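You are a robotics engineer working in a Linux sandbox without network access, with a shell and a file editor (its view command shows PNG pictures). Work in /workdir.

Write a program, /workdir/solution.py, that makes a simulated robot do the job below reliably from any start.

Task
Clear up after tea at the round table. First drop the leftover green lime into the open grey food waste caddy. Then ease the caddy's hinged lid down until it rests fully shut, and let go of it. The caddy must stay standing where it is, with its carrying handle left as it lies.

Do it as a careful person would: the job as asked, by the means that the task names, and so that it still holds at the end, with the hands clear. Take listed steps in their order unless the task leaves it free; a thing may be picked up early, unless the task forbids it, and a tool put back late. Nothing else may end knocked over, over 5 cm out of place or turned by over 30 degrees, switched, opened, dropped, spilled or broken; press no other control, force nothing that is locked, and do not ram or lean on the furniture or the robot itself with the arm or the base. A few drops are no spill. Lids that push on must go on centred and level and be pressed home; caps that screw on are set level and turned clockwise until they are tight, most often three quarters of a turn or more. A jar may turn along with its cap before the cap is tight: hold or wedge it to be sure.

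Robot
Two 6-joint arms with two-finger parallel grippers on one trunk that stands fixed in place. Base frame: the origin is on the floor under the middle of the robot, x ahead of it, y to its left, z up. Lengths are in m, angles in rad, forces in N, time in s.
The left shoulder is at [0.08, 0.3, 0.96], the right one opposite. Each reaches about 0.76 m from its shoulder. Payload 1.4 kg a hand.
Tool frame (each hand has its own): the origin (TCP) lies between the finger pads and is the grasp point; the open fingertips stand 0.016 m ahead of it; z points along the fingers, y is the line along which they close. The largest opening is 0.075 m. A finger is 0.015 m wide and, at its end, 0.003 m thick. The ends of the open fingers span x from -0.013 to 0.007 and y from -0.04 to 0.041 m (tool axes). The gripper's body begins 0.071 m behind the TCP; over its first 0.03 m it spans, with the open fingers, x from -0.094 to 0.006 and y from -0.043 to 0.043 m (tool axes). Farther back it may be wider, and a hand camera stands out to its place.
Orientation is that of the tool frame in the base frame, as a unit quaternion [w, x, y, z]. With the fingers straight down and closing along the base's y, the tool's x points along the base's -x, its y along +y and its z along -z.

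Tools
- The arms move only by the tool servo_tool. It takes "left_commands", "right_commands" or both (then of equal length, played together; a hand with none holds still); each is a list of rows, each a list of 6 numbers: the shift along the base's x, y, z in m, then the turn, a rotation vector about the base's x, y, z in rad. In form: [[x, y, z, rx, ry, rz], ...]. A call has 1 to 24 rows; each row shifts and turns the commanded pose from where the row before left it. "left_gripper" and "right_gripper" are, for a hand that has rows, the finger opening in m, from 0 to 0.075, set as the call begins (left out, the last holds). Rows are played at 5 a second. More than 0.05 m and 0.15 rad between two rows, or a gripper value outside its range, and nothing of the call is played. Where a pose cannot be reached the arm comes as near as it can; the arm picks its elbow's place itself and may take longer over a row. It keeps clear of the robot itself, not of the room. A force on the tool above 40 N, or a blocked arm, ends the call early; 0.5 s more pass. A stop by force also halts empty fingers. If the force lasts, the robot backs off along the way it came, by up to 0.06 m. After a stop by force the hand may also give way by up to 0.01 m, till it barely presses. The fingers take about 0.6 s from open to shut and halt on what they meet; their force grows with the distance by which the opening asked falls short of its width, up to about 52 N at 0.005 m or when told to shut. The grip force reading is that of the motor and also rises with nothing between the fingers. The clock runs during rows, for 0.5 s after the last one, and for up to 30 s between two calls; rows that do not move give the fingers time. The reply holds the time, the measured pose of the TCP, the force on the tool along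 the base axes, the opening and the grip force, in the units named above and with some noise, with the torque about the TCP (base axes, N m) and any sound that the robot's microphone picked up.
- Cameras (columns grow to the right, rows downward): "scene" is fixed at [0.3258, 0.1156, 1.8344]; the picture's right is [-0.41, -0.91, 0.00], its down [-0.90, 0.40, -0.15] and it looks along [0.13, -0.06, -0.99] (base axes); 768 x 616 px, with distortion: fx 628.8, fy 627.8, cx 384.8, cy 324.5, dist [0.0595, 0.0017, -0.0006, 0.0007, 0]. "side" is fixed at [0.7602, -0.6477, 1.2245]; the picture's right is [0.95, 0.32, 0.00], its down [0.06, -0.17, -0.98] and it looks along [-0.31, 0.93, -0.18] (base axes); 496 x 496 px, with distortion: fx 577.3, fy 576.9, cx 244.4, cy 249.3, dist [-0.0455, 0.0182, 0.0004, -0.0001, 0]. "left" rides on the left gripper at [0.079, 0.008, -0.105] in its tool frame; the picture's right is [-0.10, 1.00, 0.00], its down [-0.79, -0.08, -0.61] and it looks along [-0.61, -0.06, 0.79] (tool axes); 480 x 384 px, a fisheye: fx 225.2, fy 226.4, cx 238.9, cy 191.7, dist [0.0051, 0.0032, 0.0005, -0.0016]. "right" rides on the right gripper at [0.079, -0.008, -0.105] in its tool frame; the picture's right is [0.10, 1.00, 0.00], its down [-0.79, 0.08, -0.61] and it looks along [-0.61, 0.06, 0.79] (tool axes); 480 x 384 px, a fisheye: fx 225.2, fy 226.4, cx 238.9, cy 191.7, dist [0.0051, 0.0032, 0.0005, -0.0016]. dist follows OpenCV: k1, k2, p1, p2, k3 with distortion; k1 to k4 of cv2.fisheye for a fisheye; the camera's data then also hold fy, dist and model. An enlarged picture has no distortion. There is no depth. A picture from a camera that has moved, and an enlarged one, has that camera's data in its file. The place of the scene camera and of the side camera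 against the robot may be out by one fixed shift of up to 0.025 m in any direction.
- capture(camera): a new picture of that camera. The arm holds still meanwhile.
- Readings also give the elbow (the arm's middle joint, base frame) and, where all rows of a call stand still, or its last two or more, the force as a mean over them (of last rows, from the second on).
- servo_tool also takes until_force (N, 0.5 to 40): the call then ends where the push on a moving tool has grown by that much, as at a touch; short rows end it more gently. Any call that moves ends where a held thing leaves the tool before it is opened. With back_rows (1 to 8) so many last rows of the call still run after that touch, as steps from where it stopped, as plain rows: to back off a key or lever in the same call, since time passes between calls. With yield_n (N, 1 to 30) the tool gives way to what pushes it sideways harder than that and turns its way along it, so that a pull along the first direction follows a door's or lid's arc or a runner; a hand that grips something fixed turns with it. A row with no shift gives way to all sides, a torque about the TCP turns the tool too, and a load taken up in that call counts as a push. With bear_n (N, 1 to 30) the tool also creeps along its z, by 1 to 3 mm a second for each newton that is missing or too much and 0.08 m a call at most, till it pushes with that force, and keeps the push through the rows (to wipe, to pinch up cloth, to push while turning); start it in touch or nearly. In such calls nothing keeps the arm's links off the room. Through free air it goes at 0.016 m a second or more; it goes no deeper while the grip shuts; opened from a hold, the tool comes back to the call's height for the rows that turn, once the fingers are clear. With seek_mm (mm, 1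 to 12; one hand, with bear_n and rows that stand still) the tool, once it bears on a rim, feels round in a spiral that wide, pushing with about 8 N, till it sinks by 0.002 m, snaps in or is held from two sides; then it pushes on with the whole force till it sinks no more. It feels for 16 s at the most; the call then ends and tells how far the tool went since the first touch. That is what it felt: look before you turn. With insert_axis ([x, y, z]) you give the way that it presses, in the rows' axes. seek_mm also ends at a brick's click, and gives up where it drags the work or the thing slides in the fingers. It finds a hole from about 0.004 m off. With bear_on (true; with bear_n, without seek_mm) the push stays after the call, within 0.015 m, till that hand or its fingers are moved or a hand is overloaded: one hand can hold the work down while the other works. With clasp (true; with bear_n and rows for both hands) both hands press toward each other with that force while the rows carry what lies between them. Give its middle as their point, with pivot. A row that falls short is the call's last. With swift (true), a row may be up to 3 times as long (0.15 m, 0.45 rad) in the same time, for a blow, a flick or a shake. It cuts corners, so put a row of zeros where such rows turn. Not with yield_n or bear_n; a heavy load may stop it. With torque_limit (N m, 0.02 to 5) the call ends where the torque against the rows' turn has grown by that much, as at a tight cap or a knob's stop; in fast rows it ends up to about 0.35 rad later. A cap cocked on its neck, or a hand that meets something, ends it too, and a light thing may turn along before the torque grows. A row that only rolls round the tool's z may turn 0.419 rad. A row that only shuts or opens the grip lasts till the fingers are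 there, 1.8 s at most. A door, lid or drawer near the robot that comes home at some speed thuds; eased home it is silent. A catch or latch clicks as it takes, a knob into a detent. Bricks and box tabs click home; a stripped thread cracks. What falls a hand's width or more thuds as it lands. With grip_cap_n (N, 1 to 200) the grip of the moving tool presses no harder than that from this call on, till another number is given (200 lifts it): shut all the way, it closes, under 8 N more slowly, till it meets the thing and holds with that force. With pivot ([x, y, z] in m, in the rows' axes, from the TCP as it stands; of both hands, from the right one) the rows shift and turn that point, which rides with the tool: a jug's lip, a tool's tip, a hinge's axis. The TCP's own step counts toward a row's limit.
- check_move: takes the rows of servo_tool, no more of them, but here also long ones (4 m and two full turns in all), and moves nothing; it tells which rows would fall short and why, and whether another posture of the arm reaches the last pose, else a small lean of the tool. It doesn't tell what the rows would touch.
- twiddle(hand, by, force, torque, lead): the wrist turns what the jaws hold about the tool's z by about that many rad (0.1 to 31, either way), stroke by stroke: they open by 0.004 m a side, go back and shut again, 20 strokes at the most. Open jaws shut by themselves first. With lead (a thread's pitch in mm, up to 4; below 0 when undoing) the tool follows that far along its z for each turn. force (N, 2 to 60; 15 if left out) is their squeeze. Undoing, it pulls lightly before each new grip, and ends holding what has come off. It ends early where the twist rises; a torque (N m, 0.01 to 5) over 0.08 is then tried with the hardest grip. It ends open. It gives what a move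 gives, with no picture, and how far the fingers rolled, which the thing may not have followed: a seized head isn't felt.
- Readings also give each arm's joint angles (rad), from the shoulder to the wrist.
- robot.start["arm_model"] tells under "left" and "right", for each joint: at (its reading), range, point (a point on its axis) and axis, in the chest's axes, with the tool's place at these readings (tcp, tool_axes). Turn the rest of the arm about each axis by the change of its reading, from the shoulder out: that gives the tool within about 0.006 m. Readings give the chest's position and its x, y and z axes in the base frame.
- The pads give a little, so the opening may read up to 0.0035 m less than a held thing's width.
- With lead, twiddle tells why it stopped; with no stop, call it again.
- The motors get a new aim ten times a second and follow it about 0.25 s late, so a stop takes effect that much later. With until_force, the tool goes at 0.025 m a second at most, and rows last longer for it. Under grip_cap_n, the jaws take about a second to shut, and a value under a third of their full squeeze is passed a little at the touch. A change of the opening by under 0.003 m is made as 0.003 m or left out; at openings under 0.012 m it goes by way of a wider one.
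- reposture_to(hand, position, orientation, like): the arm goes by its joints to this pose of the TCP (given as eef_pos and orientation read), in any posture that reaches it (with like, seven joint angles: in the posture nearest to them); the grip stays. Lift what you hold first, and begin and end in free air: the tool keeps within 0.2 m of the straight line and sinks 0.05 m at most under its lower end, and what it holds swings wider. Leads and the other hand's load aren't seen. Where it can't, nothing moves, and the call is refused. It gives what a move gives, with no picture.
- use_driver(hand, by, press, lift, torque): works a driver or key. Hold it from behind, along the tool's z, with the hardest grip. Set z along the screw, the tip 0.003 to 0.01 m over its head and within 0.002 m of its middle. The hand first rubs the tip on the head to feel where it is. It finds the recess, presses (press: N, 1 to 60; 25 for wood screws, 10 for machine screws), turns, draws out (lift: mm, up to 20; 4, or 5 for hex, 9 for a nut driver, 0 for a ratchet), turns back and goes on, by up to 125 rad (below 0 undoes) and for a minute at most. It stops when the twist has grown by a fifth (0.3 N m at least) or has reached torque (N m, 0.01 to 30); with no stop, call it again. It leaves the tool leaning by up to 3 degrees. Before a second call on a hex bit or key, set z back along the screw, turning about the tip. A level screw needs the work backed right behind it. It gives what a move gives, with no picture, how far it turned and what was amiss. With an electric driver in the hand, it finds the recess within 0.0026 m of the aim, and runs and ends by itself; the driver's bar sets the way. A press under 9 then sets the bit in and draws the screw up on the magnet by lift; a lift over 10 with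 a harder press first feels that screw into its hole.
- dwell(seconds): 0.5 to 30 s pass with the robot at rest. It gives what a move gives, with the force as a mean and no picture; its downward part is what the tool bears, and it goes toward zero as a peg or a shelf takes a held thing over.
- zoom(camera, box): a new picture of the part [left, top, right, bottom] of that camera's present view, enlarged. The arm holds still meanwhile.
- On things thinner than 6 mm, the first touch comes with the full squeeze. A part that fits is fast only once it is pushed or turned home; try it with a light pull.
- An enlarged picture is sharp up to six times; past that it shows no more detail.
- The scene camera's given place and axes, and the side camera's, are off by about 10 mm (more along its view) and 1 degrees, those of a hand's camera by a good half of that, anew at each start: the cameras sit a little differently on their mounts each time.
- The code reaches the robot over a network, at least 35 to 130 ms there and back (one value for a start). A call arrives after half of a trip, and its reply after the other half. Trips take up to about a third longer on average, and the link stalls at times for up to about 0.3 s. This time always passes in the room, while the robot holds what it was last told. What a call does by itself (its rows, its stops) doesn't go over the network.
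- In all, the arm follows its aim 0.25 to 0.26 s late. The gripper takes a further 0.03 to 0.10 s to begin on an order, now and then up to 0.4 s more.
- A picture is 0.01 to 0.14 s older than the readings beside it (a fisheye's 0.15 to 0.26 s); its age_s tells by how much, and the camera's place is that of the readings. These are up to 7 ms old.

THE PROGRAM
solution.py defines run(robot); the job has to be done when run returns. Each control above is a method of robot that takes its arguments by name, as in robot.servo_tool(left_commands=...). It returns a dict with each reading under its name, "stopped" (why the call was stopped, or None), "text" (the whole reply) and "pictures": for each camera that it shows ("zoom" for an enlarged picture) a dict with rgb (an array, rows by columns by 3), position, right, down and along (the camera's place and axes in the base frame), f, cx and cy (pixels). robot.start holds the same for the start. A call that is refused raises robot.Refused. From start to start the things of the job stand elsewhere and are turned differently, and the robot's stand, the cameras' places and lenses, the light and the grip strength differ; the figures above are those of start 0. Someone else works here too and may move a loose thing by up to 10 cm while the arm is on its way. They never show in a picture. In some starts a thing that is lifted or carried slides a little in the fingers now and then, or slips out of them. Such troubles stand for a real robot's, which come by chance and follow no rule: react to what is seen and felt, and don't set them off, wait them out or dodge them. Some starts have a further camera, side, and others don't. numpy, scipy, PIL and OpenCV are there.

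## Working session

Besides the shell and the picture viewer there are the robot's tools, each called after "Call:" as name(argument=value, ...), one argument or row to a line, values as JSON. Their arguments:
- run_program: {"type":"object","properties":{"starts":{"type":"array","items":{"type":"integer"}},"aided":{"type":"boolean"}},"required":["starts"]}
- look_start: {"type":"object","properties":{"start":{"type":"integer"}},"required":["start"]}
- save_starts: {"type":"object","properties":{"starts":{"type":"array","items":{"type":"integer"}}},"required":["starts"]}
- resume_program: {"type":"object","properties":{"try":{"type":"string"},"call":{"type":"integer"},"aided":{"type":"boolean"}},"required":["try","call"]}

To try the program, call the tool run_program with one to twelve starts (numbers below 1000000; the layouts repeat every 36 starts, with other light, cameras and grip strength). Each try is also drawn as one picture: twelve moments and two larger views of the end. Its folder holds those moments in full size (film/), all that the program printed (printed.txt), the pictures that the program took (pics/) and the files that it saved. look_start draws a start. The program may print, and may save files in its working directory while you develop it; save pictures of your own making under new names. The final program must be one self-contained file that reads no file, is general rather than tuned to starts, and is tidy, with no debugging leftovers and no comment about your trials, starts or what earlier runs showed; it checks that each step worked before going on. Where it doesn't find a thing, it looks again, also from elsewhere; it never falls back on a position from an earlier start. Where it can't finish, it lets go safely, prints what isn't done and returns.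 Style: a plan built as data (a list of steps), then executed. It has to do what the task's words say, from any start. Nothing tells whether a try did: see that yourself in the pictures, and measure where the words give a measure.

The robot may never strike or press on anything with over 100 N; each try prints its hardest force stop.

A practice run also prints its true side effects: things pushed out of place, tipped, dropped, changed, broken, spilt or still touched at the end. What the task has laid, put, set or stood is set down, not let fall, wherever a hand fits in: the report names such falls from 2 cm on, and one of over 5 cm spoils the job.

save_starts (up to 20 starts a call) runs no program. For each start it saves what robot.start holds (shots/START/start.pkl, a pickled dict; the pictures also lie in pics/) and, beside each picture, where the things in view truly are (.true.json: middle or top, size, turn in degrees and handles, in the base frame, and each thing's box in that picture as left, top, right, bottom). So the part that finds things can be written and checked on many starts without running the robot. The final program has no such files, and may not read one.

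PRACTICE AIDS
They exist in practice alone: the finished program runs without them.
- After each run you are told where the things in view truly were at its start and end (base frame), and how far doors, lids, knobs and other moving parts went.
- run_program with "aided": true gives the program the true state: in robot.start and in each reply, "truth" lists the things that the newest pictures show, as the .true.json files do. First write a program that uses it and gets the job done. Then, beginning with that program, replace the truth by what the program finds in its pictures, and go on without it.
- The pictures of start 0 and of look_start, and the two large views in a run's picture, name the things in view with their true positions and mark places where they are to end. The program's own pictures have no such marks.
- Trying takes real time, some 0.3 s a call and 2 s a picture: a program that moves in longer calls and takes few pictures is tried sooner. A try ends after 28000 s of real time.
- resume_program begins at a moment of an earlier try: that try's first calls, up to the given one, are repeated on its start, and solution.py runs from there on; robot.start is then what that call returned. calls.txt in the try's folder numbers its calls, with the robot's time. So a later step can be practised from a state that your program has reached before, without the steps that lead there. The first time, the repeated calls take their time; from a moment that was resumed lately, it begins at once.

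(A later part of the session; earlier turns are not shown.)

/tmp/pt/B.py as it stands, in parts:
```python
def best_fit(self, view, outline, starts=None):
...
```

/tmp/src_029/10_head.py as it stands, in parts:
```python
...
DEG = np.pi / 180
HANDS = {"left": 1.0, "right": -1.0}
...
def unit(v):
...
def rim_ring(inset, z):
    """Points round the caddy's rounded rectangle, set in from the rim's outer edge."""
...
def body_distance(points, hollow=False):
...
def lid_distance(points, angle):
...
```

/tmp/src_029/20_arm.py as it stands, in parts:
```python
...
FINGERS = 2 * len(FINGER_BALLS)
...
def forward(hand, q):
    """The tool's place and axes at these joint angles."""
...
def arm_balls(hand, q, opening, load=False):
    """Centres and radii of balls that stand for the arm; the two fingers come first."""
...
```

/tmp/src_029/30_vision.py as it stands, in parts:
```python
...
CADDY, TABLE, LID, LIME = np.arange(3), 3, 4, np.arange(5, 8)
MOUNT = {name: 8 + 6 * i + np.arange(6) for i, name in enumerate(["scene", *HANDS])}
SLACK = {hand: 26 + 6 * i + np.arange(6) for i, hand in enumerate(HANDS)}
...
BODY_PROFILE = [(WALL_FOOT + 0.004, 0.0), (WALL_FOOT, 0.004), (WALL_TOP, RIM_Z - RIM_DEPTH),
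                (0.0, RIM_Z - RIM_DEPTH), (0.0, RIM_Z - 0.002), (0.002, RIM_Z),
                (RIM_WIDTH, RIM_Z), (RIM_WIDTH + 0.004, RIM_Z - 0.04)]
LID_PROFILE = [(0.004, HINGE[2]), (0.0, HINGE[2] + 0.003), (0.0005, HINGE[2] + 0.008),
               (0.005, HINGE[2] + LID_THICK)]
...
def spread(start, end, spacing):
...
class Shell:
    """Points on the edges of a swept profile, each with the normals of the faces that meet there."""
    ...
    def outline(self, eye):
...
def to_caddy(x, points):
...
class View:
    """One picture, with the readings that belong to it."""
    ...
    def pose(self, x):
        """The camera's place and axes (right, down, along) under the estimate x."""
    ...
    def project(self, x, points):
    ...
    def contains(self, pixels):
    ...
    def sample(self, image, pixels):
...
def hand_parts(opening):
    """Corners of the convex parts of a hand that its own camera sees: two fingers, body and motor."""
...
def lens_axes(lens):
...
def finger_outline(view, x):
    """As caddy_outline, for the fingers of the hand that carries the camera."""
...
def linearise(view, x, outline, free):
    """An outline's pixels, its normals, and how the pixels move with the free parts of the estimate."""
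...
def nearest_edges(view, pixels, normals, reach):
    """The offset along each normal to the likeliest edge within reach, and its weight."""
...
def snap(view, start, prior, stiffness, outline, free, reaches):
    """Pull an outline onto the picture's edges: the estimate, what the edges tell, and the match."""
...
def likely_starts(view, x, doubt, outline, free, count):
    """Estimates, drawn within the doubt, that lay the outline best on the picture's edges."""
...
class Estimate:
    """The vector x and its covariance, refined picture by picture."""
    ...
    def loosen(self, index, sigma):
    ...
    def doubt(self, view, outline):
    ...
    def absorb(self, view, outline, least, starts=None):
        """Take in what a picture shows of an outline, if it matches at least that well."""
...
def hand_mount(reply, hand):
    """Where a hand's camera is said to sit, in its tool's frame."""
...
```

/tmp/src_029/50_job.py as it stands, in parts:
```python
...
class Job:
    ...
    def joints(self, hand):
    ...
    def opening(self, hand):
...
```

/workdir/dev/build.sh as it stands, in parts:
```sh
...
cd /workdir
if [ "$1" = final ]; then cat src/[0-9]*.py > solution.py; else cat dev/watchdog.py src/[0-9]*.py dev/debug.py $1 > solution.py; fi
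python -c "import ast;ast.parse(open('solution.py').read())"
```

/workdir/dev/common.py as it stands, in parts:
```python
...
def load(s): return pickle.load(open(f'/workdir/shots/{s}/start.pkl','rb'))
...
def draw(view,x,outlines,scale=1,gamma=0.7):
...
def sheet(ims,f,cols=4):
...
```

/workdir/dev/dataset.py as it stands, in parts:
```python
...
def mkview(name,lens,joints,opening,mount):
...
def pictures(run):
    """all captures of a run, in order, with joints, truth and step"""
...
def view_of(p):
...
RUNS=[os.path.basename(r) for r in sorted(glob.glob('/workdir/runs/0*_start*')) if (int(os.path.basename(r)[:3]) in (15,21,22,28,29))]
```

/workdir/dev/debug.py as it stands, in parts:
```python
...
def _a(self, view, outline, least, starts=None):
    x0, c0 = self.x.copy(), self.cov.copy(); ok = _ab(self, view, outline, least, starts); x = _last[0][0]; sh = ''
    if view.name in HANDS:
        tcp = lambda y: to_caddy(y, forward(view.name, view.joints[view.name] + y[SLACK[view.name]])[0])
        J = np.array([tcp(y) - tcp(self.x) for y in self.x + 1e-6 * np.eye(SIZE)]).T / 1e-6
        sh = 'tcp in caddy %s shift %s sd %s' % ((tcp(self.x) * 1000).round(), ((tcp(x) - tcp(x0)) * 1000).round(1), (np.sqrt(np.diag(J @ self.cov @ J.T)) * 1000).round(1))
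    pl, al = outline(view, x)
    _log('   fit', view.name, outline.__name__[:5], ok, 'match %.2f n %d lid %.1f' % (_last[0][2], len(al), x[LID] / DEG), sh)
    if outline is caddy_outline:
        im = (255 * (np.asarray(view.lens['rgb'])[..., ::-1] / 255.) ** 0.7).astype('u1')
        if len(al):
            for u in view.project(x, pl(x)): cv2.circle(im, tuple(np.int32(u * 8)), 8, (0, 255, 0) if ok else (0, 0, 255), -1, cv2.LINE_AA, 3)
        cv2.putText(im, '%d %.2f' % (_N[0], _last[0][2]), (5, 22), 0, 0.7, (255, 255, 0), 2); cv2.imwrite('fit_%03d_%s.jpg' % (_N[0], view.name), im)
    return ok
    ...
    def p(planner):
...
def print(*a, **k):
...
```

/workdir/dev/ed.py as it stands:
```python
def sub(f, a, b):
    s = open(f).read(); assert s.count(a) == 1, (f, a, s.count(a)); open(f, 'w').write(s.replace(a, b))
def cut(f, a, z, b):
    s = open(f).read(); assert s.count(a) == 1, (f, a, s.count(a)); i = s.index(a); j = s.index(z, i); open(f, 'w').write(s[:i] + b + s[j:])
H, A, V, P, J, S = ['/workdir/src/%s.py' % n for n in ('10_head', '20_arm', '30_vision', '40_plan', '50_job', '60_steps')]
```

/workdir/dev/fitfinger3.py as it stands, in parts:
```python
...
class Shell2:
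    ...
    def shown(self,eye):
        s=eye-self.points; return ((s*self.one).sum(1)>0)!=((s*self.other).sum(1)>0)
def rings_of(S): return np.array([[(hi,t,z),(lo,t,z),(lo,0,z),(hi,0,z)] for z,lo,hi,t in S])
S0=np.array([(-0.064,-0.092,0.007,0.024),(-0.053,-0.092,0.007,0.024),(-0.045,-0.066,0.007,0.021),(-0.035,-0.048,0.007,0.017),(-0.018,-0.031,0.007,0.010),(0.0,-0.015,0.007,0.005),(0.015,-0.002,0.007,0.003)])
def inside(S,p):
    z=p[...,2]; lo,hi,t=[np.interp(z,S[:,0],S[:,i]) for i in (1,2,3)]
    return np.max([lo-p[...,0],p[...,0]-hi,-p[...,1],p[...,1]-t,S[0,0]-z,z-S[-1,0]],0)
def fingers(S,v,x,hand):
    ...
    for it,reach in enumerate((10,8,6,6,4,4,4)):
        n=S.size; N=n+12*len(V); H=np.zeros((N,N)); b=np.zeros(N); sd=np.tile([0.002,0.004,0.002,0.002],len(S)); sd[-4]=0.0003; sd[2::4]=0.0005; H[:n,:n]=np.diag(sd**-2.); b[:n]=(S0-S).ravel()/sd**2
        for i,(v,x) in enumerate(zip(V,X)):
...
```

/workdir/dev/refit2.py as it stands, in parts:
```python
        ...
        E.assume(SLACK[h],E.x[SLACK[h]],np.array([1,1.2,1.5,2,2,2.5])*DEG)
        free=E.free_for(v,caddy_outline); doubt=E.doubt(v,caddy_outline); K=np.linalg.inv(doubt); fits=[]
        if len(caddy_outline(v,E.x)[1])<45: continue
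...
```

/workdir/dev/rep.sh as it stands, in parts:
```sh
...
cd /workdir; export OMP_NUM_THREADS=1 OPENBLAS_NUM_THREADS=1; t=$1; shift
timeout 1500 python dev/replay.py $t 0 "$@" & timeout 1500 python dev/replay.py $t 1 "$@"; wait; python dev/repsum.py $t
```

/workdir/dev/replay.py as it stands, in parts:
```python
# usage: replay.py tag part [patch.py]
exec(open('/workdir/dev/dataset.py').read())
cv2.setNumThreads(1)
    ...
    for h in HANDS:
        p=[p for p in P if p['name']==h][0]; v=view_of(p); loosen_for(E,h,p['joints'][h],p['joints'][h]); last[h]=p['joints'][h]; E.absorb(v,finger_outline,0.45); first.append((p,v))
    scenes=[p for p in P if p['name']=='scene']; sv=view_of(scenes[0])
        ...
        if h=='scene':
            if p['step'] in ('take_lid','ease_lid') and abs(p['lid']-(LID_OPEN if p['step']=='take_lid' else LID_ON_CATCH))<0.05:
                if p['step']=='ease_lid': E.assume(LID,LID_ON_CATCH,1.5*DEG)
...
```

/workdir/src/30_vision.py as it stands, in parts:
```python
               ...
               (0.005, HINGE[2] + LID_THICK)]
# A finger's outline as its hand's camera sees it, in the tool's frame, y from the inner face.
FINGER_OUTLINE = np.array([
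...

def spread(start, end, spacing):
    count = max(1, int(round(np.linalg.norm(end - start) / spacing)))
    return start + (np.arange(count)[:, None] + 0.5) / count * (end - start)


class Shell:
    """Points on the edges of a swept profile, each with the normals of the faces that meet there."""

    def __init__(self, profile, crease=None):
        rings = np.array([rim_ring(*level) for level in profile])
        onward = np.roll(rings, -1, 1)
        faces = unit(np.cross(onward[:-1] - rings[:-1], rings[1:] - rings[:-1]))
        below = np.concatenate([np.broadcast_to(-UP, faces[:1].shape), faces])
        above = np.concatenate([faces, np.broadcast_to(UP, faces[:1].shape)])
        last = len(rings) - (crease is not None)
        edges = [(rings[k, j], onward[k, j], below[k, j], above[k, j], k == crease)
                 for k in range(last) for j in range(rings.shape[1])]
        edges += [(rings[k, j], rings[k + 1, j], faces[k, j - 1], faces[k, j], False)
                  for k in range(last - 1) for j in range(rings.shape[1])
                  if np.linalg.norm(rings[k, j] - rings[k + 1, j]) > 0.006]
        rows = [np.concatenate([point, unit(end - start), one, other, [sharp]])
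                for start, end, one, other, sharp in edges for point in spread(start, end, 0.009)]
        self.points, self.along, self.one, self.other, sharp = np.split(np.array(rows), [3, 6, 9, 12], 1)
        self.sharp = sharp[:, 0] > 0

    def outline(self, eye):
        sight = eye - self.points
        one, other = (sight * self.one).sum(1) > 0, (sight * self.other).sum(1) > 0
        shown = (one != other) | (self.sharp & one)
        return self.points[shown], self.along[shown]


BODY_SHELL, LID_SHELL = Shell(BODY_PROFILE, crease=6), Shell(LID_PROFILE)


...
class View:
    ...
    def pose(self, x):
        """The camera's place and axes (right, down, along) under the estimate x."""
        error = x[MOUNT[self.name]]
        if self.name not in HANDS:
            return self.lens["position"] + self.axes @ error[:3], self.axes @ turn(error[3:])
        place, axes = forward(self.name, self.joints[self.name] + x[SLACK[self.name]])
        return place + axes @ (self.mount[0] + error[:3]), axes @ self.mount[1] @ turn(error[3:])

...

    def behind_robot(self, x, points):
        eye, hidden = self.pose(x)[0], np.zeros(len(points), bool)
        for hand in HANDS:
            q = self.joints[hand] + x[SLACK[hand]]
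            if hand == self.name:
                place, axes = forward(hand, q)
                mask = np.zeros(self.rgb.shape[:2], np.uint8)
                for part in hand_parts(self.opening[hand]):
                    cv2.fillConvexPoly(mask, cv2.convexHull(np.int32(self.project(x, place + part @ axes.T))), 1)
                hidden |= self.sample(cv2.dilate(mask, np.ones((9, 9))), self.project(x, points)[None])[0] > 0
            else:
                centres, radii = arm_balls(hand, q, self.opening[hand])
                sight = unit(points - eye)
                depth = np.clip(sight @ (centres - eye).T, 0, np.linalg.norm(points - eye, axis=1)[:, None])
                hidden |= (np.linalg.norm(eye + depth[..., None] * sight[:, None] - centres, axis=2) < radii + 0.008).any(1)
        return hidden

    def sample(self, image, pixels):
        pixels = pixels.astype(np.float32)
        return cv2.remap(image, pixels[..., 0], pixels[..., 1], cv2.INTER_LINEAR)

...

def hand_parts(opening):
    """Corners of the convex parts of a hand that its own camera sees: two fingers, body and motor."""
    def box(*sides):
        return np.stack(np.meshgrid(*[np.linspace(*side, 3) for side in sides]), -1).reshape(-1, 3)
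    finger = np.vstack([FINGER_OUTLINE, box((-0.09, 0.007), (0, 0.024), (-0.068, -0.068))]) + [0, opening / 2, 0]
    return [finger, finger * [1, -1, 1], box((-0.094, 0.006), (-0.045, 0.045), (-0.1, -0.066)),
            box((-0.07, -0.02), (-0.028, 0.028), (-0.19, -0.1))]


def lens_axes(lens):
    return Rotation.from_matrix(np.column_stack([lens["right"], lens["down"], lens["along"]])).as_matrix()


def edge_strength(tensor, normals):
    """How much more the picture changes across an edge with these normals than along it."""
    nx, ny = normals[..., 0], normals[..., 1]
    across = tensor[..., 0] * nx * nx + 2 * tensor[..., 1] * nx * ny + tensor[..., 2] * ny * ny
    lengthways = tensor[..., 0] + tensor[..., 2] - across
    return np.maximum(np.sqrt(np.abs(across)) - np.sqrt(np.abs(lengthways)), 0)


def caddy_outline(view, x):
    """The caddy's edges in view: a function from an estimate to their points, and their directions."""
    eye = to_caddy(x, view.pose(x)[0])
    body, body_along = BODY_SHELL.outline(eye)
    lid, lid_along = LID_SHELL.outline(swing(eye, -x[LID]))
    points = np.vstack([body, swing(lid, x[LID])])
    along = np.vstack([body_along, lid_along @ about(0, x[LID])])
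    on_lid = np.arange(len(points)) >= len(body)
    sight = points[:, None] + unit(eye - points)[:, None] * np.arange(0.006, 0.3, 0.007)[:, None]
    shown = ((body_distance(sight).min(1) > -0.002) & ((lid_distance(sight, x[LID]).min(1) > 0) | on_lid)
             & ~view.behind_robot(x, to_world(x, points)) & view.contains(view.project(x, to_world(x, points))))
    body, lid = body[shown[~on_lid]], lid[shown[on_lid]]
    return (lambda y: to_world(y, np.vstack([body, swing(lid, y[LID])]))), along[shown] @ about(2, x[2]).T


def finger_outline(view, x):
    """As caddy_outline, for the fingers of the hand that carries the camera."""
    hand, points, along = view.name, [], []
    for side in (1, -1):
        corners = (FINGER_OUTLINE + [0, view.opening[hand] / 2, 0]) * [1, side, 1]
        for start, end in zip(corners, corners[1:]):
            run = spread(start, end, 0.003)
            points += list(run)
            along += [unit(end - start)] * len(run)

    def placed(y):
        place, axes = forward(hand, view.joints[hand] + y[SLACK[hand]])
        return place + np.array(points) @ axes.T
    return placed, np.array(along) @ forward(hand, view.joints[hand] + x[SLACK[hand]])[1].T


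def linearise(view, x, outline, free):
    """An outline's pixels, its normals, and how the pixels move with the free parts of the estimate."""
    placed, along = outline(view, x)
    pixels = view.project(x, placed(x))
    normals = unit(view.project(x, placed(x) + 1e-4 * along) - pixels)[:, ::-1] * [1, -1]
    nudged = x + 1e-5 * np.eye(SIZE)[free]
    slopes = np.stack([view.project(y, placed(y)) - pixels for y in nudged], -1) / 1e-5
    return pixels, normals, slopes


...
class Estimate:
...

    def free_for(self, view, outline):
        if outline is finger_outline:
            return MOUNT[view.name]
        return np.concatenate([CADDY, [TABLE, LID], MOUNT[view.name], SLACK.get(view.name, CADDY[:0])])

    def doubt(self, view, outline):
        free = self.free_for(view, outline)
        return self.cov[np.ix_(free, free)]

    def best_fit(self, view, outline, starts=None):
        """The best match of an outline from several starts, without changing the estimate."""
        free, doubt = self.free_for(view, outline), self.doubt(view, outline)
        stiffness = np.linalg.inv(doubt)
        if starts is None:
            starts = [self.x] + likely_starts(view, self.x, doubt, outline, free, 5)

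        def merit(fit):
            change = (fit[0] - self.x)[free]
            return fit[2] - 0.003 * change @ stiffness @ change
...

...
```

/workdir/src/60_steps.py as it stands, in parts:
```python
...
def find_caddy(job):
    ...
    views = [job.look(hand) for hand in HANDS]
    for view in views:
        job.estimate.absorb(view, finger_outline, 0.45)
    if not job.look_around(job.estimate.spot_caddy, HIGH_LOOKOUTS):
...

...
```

View /workdir/dev/a.png

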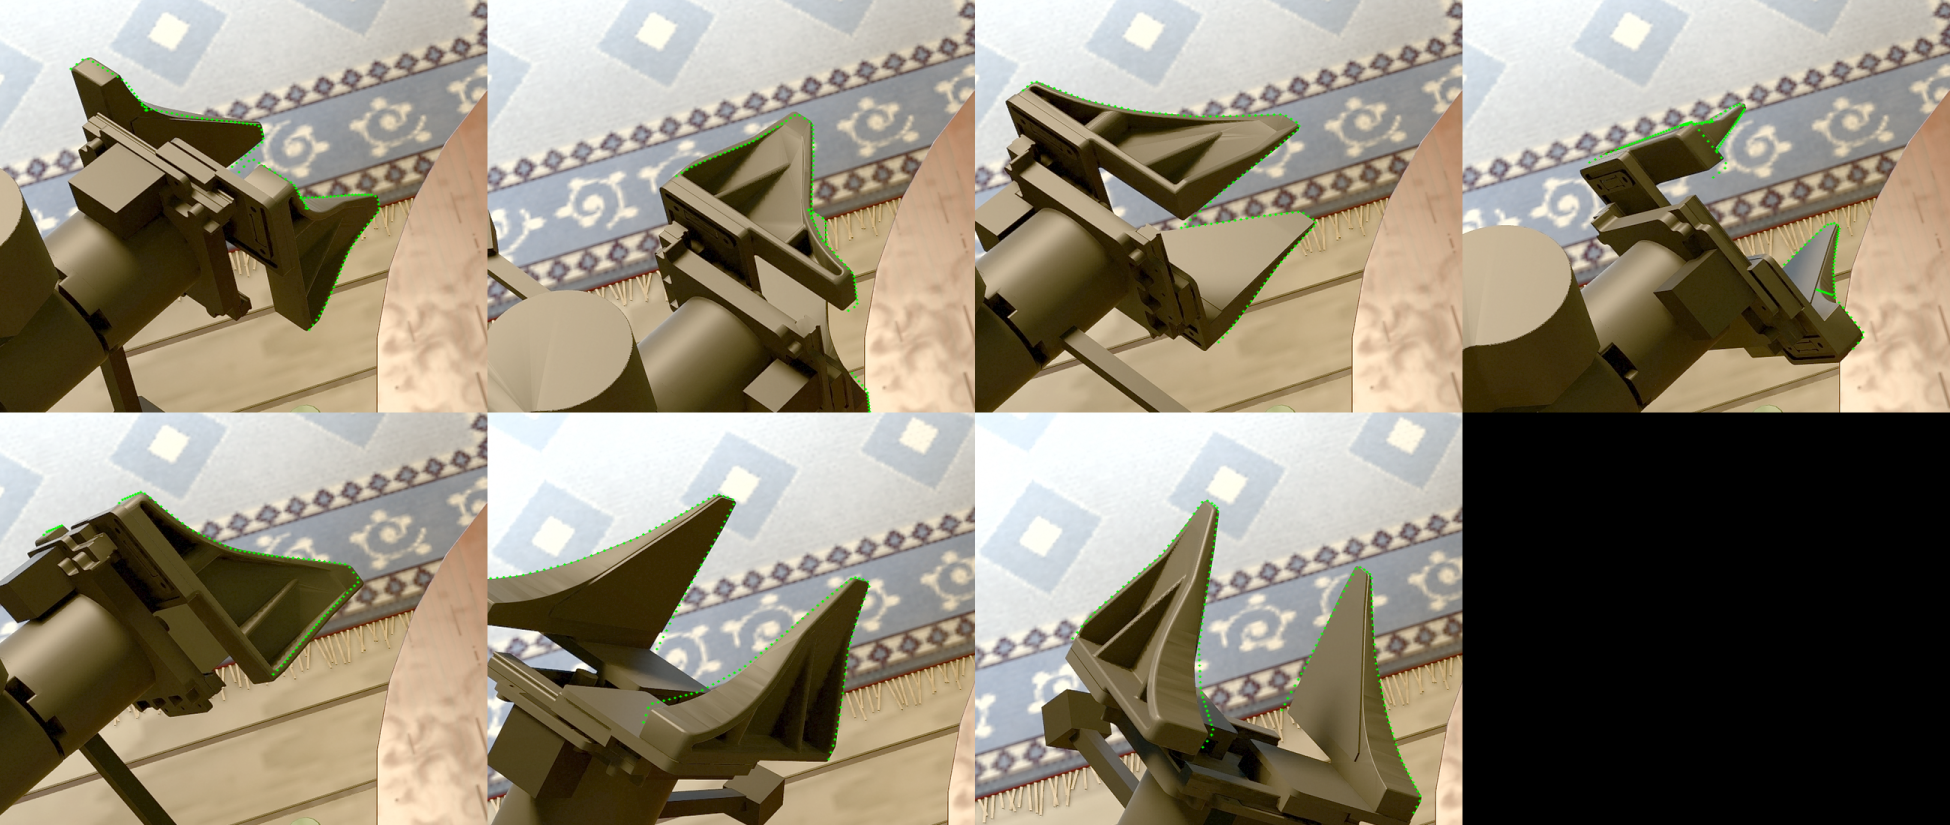

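```bash
cd /workdir; python - <<'EOF'
exec(open('dev/ed.py').read())
f='dev/fitfinger3.py'
sub(f,"[(hi,t,z),(lo,t,z),(lo,0,z),(hi,0,z)] for z,lo,hi,t in S","[(hi,t,z),(lo,t,z),(lo,i,z),(hi,i,z)] for z,lo,hi,t,i in S")
sub(f,"def inside(S,p):","S0=np.c_[S0,[0.006,0.006,0.005,0.002,0.0,0,0]]\ndef inside(S,p):")
sub(f,"lo,hi,t=[np.interp(z,S[:,0],S[:,i]) for i in (1,2,3)]","lo,hi,t,inn=[np.interp(z,S[:,0],S[:,i]) for i in (1,2,3,4)]")
sub(f,"-p[...,1],p[...,1]-t","inn-p[...,1],p[...,1]-t")
sub(f,"sd=np.tile([0.002,0.004,0.002,0.002],len(S)); sd[-4]=0.0003; sd[2::4]=0.0005","sd=np.tile([0.002,0.004,0.002,0.002,0.002],len(S)); sd[-5]=0.0003; sd[2::5]=0.0003")
EOF
timeout 500 python dev/fitfinger3.py
```

```text
0.60
0.75
0.61
0.64
0.74
0.59
0.61
[[-63.9 -90.8   7.   25.    5.2]
 [-52.8 -91.6   7.2  24.4   4.5]
 [-47.1 -69.2   7.1  22.5   4. ]
 [-35.7 -49.7   7.   17.9   2.8]
 [-15.7 -30.6   6.9   9.3   1.1]
 [  0.2 -16.    6.8   5.8  -0. ]
 [ 15.   -3.    7.    3.3   0.1]]
```

```bash
cd /workdir; cat > dev/fitfinger4.py <<'EOF'
__n=__name__; __name__='x'; exec(open('/workdir/dev/fitfinger3.py').read())
S=pickle.load(open('dev/finger3.pkl','rb')); S0=S.copy()
def own(S,v,x,hand):
    sh=Shell2(rings_of(S),0.003); q=v.joints[hand]+x[SLACK[hand]]; place,ax=forward(hand,q); eye=(v.pose(x)[0]-place)@ax; half=v.opening[hand]/2
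    W=[];sg=[];al=[]
    for s in (1,-1):
        k=sh.shown(eye*[1,s,1]-[0,half,0])&(sh.points[:,2]>-0.05)&(sh.points[:,0]>-0.045); W.append(sh.W[k]); sg+=[s]*k.sum(); al.append(sh.along[k]*[1,s,1])
    W=np.vstack(W); sg=np.array(sg); al=np.vstack(al); M=np.c_[np.ones(len(sg)),sg,np.ones(len(sg))]
    def placed(y,S=S):
        place,ax=forward(hand,v.joints[hand]+y[SLACK[hand]]); return place+((W@rings_of(S).reshape(-1,3)+[0,half,0])*M)@ax.T
    return placed,al@ax.T
Z=pickle.load(open('runs/031_start2/zooms.pkl','rb')); items=[]; E=Estimate()
free=np.r_[MOUNT['scene'],SLACK['left']]; D=E.cov[np.ix_(free,free)]; K=np.linalg.inv(D); best=E.x
for z in Z:
    v=mkview('scene',z['lens'],z['joints'],z['opening'],None); o=lambda v,x:fingers(S,v,x,'left')
    for share in (1,.3,.1,.03):
        best=max([snap(v,s,E.x,K,o,free,(12,8,5,4)) for s in [best]+likely_starts(v,best,D*share,o,free,8)],key=lambda f:f[2])[0]
    items.append([v,best,free,K,o,5,4.])
old=[]
for s in range(30):
    d=load(s)
    for h in HANDS:
        v=View(h,d,hand_mount(d,h)); x,_,m=E.best_fit(v,finger_outline); old.append((x[MOUNT[h]],m)); fr=MOUNT[h]
        items.append([v,x,fr,np.linalg.inv(E.cov[np.ix_(fr,fr)]),lambda v,x:own(S,v,x,v.name),2.5,8.])
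for it in range(8):
    n=S.size; sd=np.tile([0.002,0.003,0.001,0.002,0.002],len(S)); sd[-5]=0.0005; sd[2::5]=0.0001; S0[:,2]=0.007; H=np.diag(sd**-2.); b=(S0-S).ravel()/sd**2; back=[]; ms=[]
    for v,x,fr,K,o,reach,var in items:
        pl,_=o(v,x); px,nr,sl=linearise(v,x,o,fr); off,w=nearest_edges(v,px,nr,reach); ms.append(np.mean(w*np.exp(-0.5*off**2)))
        A=np.einsum('ni,nik->nk',nr,np.stack([v.project(x,pl(x,S+e.reshape(S.shape)))-px for e in 1e-5*np.eye(n)],-1)/1e-5); B=np.einsum('ni,nik->nk',nr,sl)
        w=w/(1+(off/(0.5*reach))**2)/var; C=np.linalg.inv(B.T@(B*w[:,None])+K); g=B.T@(w*off)+K@(E.x-x)[fr]; AB=A.T@(B*w[:,None])
        H+=A.T@(A*w[:,None])-AB@C@AB.T; b+=A.T@(w*off)-AB@C@g; back.append((C,g,AB))
    d=np.linalg.solve(H,b); S=S+d.reshape(S.shape)
    for i,(C,g,AB) in zip(items,back): i[1]=i[1].copy(); i[1][i[2]]+=C@(g-AB.T@d)
    print(it,np.mean(ms[:7]).round(2),np.mean(ms[7:]).round(2),flush=True)
sc=np.r_[[1000]*3,[1/DEG]*3]; new=np.array([i[1][i[2]] for i in items[7:]])*sc; o=np.array([a for a,m in old])*sc
print((S*1000).round(1)); print('old match',np.mean([m for a,m in old]),'mean old',o.mean(0),'new',new.mean(0),'sd new',new.std(0),'sd diff',(new-o).std(0)); pickle.dump(S,open('dev/finger4.pkl','wb'))
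sheet([draw(i[0],i[1],[i[4]],2)[250:700,100:860] for i in items[7:11]],'dev/a.png',2)
EOF
timeout 560 python dev/fitfinger4.py
```

```text
0 0.8 0.82
1 0.82 0.85
2 0.83 0.86
3 0.83 0.86
4 0.83 0.86
5 0.83 0.86
6 0.84 0.86
7 0.84 0.86
[[-63.9 -91.5   7.   24.2   5.2]
 [-53.3 -91.4   7.   24.2   4.3]
 [-48.2 -70.9   7.   22.5   3.9]
 [-36.8 -51.1   7.   17.8   2.9]
 [-13.4 -29.2   7.    7.8   1.2]
 [  0.6 -17.    7.    5.1   0.4]
 [ 14.6  -4.    7.    2.8   0.2]]
old match 0.7878878963145026 mean old [ 0.629 -0.331  0.873  0.01   0.04   0.062] new [ 0.472 -0.314  0.465  0.008  0.035  0.055] sd new [4.929 3.584 4.984 0.088 0.106 0.154] sd diff [0.109 0.099 0.177 0.032 0.041 0.046]
```

View /workdir/dev/a.png

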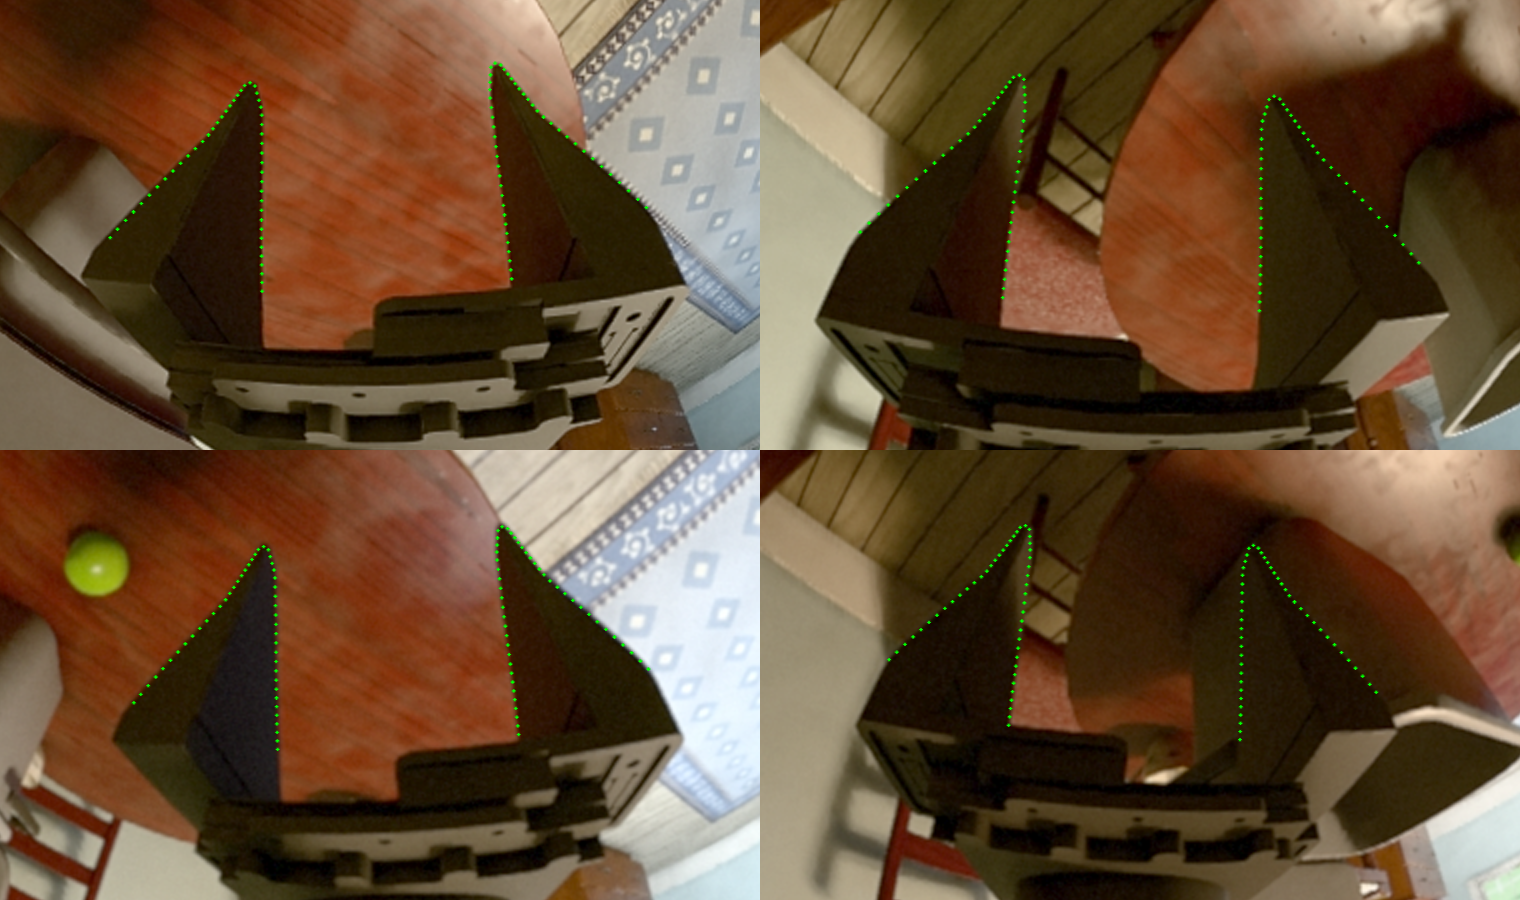

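```bash
cd /workdir; python - <<'EOF'
exec(open('dev/ed.py').read())
cut(V,"# A finger's outline as its hand's camera sees it","def spread(",'''# A finger's cross-sections in the tool's frame: z, the two x, and the two y counted from its pad.
FINGER_PROFILE = np.array([
    [-0.064, -0.0915, 0.007, 0.005, 0.0242], [-0.0533, -0.0914, 0.007, 0.0043, 0.0242],
    [-0.0482, -0.071, 0.007, 0.0039, 0.0225], [-0.0368, -0.051, 0.007, 0.0029, 0.0178],
    [-0.0134, -0.0292, 0.007, 0.0012, 0.0078], [0.0006, -0.017, 0.007, 0.0004, 0.0051],
    [0.0146, -0.004, 0.007, 0.0002, 0.0028]])
FINGER_RINGS = FINGER_PROFILE[:, [[2, 4, 0], [1, 4, 0], [1, 3, 0], [2, 3, 0]]]
# The boxes, as two corners in the tool's frame, of the gripper's body and of its motor.
HAND_BOXES = np.array([[[-0.094, -0.045, -0.1], [0.006, 0.045, -0.064]], [[-0.07, -0.028, -0.19], [-0.02, 0.028, -0.1]]])


''')
sub(V,'''    """Points on the edges of a swept profile, each with the normals of the faces that meet there."""

    def __init__(self, profile, crease=None):
        rings = np.array([rim_ring(*level) for level in profile])
''','''    """Points on the edges of a stack of rings, each with the normals of the faces that meet there."""

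    def __init__(self, rings, spacing, crease=None):
''')
sub(V,"if np.linalg.norm(rings[k, j] - rings[k + 1, j]) > 0.006]","if np.linalg.norm(rings[k, j] - rings[k + 1, j]) > spacing * 2 / 3]")
sub(V,"for point in spread(start, end, 0.009)]","for point in spread(start, end, spacing)]")
sub(V,"BODY_SHELL, LID_SHELL = Shell(BODY_PROFILE, crease=6), Shell(LID_PROFILE)\n",'''BODY_SHELL = Shell(np.array([rim_ring(*level) for level in BODY_PROFILE]), 0.009, crease=6)
LID_SHELL = Shell(np.array([rim_ring(*level) for level in LID_PROFILE]), 0.009)
FINGER_SHELL = Shell(FINGER_RINGS, 0.003)
''')
cut(V,"    def behind_robot(self, x, points):","    def sample(",'''    def tool(self, x, hand):
        return forward(hand, self.joints[hand] + x[SLACK[hand]])

    def behind_robot(self, x, points, fingers_of=None):
        """Which points the arms hide, leaving out the fingers of one hand."""
        eye, hidden = self.pose(x)[0], np.zeros(len(points), bool)
        for hand in HANDS:
            if hand == self.name:
                place, axes = self.tool(x, hand)
                mask = np.zeros(self.rgb.shape[:2], np.uint8)
                for part in hand_parts(self.opening[hand]):
                    cv2.fillConvexPoly(mask, cv2.convexHull(np.int32(self.project(x, place + part @ axes.T))), 1)
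                hidden |= self.sample(cv2.dilate(mask, np.ones((9, 9))), self.project(x, points)[None])[0] > 0
            else:
                balls = arm_balls(hand, self.joints[hand] + x[SLACK[hand]], self.opening[hand])
                centres, radii = [part[FINGERS * (hand == fingers_of):] for part in balls]
                sight = unit(points - eye)
                depth = np.clip(sight @ (centres - eye).T, 0, np.linalg.norm(points - eye, axis=1)[:, None])
                hidden |= (np.linalg.norm(eye + depth[..., None] * sight[:, None] - centres, axis=2) < radii + 0.008).any(1)
        return hidden

''')
sub(V,"        place, axes = forward(self.name, self.joints[self.name] + x[SLACK[self.name]])\n","        place, axes = self.tool(x, self.name)\n")
cut(V,"def hand_parts(opening):","def lens_axes(",'''def hand_parts(opening):
    """Points that span the parts of a hand that its own camera sees: two fingers, body and motor."""
    finger = FINGER_RINGS.reshape(-1, 3) + [0, opening / 2, 0]
    boxes = [np.stack(np.meshgrid(*np.linspace(*box, 3).T), -1).reshape(-1, 3) for box in HAND_BOXES]
    return [finger, finger * [1, -1, 1], *boxes]


def inside_hand(points, opening):
    """Which points, in the tool's frame, lie inside a finger or the gripper's body."""
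    x, y, z = points[..., 0], np.abs(points[..., 1]) - opening / 2, points[..., 2]
    x_low, x_high, y_low, y_high = [np.interp(z, FINGER_PROFILE[:, 0], side, 0, 0) for side in FINGER_PROFILE.T[1:]]
    in_finger = np.min([x - x_low, x_high - x, y - y_low, y_high - y], 0) > 0.0005
    return in_finger | ((points > HAND_BOXES[0, 0]) & (points < HAND_BOXES[0, 1])).all(-1)


def sight_lines(points, eye, step):
    """For each point, places on the way from it to the eye."""
    return points[:, None] + unit(eye - points)[:, None] * np.arange(1, 44)[:, None] * step


''')
sub(V,"    sight = points[:, None] + unit(eye - points)[:, None] * np.arange(0.006, 0.3, 0.007)[:, None]\n","    sight = sight_lines(points, eye, 0.0065)\n")
cut(V,"def finger_outline(view, x):","def linearise(",'''class FingerOutline:
    """As caddy_outline, for the fingers of one hand."""

    def __init__(self, hand):
        self.hand = hand

    def __call__(self, view, x):
        (place, axes), opening = view.tool(x, self.hand), view.opening[self.hand]
        eye, shift, edges = (view.pose(x)[0] - place) @ axes, np.array([0, opening / 2, 0]), []
        for mirror in ([1, 1, 1], [1, -1, 1]):
            points, along = FINGER_SHELL.outline(eye * mirror - shift)
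            edges.append([(points + shift) * mirror, along * mirror])
        points, along = np.concatenate(edges, 1)
        world = place + points @ axes.T
        shown = (~inside_hand(sight_lines(points, eye, 0.004), opening).any(1) & (points[:, 2] > FINGER_PROFILE[1, 0])
                 & view.contains(view.project(x, world)))
        if view.name != self.hand:
            sight = to_caddy(x, sight_lines(world, view.pose(x)[0], 0.0065))
            shown &= ((np.minimum(body_distance(sight, hollow=True), lid_distance(sight, x[LID])).min(1) > 0)
                      & ~view.behind_robot(x, world, fingers_of=self.hand))

        def placed(y):
            tool_place, tool_axes = view.tool(y, self.hand)
            return tool_place + points[shown] @ tool_axes.T
        return placed, along[shown] @ axes.T


def free_for(view, outline):
    """The parts of the estimate on which an outline's place in a picture depends."""
    if outline is caddy_outline:
        return np.concatenate([CADDY, [TABLE, LID], MOUNT[view.name], SLACK.get(view.name, CADDY[:0])])
    return MOUNT[view.name] if view.name == outline.hand else np.append(MOUNT[view.name], SLACK[outline.hand])


''')
cut(V,"    def free_for(self, view, outline):","    def best_fit(",'''    def doubt(self, view, outline):
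        free = free_for(view, outline)
        return self.cov[np.ix_(free, free)]

''')
s=open(V).read().replace("self.free_for(","free_for("); open(V,'w').write(s)
sub(S,"job.estimate.absorb(view, finger_outline, 0.45)","job.estimate.absorb(view, FingerOutline(view.name), 0.45)")
sub('dev/replay.py',"E.absorb(v,finger_outline,0.45)","E.absorb(v,FingerOutline(h),0.45)")
sub('dev/debug.py',"outline.__name__[:5]","'caddy' if outline is caddy_outline else 'fing' + outline.hand[0]")
EOF
cat > dev/t_fing.py <<'EOF'
exec(open('/workdir/dev/dataset.py').read())
cv2.setNumThreads(1); ims=[]; out=[]
for run in RUNS[int(sys.argv[1])::2]:
    P=pictures(run); R={r['n']:r for r in pickle.load(open('/tmp/rep/base/%s.pkl'%run,'rb'))}
    for i,p in enumerate(P[:-1]):
        if p['name']!='scene' or p['step']!='take_lid' or P[i+1]['name']=='scene' or P[i+1]['n'] not in R or P[i+1]['n']>p['n']+2: continue
        p=dict(p); p['joints']=P[i+1]['joints']; h=P[i+1]['name']; r=R[P[i+1]['n']]; v=view_of(p); o=FingerOutline(h)
        E=Estimate(); E.x=r['x'].copy(); E.cov=r['cov'].copy(); E.loosen(SLACK[h],1.2*DEG); x,told,m=E.best_fit(v,o); n=len(o(v,x)[1])
        sh=(to_caddy(x,v.tool(x,h)[0])-to_caddy(E.x,v.tool(E.x,h)[0]))*1000
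        print(run,p['n'],h,'%.2f'%m,n,sh.round(),flush=True)
        u=v.project(x,v.tool(x,h)[0]-0.02*v.tool(x,h)[1][:,2]); im=cv2.copyMakeBorder(draw(v,x,[o],2),400,400,400,400,0); a,b=np.int32(u*2)+400; im=im[b-150:b+150,a-150:a+150].copy()
        cv2.putText(im,'%s %.2f %d'%(run.replace('_start','s')[1:],m,n),(3,16),0,0.55,(255,255,0),1); ims.append(im)
pickle.dump(ims,open('/tmp/fing%s.pkl'%sys.argv[1],'wb'))
EOF
export OMP_NUM_THREADS=1 OPENBLAS_NUM_THREADS=1; (timeout 500 python dev/t_fing.py 0 & timeout 500 python dev/t_fing.py 1; wait) | sort; python - <<'EOF'
exec(open('/workdir/dev/common.py').read())
sheet([i for k in '01' for i in pickle.load(open('/tmp/fing%s.pkl'%k,'rb'))][:30],'dev/a.png',6)
EOF
```

```text
015_start10 28 left 0.72 129 [-6.  1. -1.]
015_start11 29 left 0.83 134 [-2.  0. -2.]
015_start15 31 left 0.97 66 [ 2.  2. -5.]
015_start5 31 left 0.91 129 [-6.  1.  1.]
015_start6 29 left 0.82 70 [-6. -3. -4.]
015_start7 31 left 0.88 66 [ 0. -3.  1.]
021_start12 48 left 0.93 134 [-1.  1. -9.]
021_start13 28 right 0.81 134 [-4.  0. -2.]
021_start14 31 left 0.91 122 [-1. -0.  1.]
021_start17 51 right 0.00 11 [-2. -2. -0.]
021_start18 28 left 0.78 122 [ 4. -1.  5.]
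021_start19 30 left 0.91 78 [-4. -2. -1.]
021_start20 28 right 0.92 134 [-1.  0. -2.]
021_start21 29 left 0.96 70 [ 2. -0. -6.]
021_start46 32 left 0.87 92 [-4. -1. -0.]
021_start8 30 left 0.83 131 [ 5. -0. -4.]
022_start58 29 right 0.95 131 [-13.  -4.  -0.]
022_start59 28 left 0.93 66 [-3. -5.  2.]
022_start60 28 left 0.82 134 [-1. -1. -4.]
022_start61 43 right 0.00 0 [0. 0. 0.]
022_start62 32 right 0.90 66 [ 3. -5. -1.]
022_start63 32 left 0.86 122 [-0. -1. -3.]
022_start66 31 left 0.00 0 [0. 0. 0.]
022_start67 31 left 0.92 70 [-9. -2.  1.]
022_start68 32 right 0.80 69 [ 8. -1. -0.]
022_start70 28 left 0.91 134 [-19.   3.   1.]
028_start101 35 left 0.89 84 [-3. -0. -5.]
028_start111 33 right 0.00 0 [0. 0. 0.]
028_start232 52 left 0.87 99 [ 3. -1. -4.]
028_start37 34 right 0.81 128 [ 24.  -7. -16.]
028_start37 59 right 0.65 122 [15. -6. -6.]
028_start48 34 left 0.91 134 [-2. -1. -5.]
028_start53 35 right 0.85 76 [ 3.  0. -6.]
028_start75 36 right 0.77 57 [3. 1. 2.]
028_start83 34 left 0.56 58 [ 2. -2.  9.]
028_start94 34 right 0.89 110 [-2. -0.  0.]
028_start98 32 right 0.88 58 [ 1. -1. -1.]
029_start109 31 right 0.92 92 [ 8. -4. -9.]
029_start12 34 left 0.95 134 [ -4.   5. -10.]
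029_start17 33 right 0.00 11 [0. 0. 0.]
029_start37 45 right 0.74 111 [17. -9.  5.]
029_start53 35 right 0.84 78 [ 4. -0. -4.]
029_start60 30 left 0.83 134 [ 3. -0. -4.]
029_start67 31 left 0.87 62 [-9. -1. -5.]
029_start84 34 left 0.84 134 [-4.  2. -6.]
```

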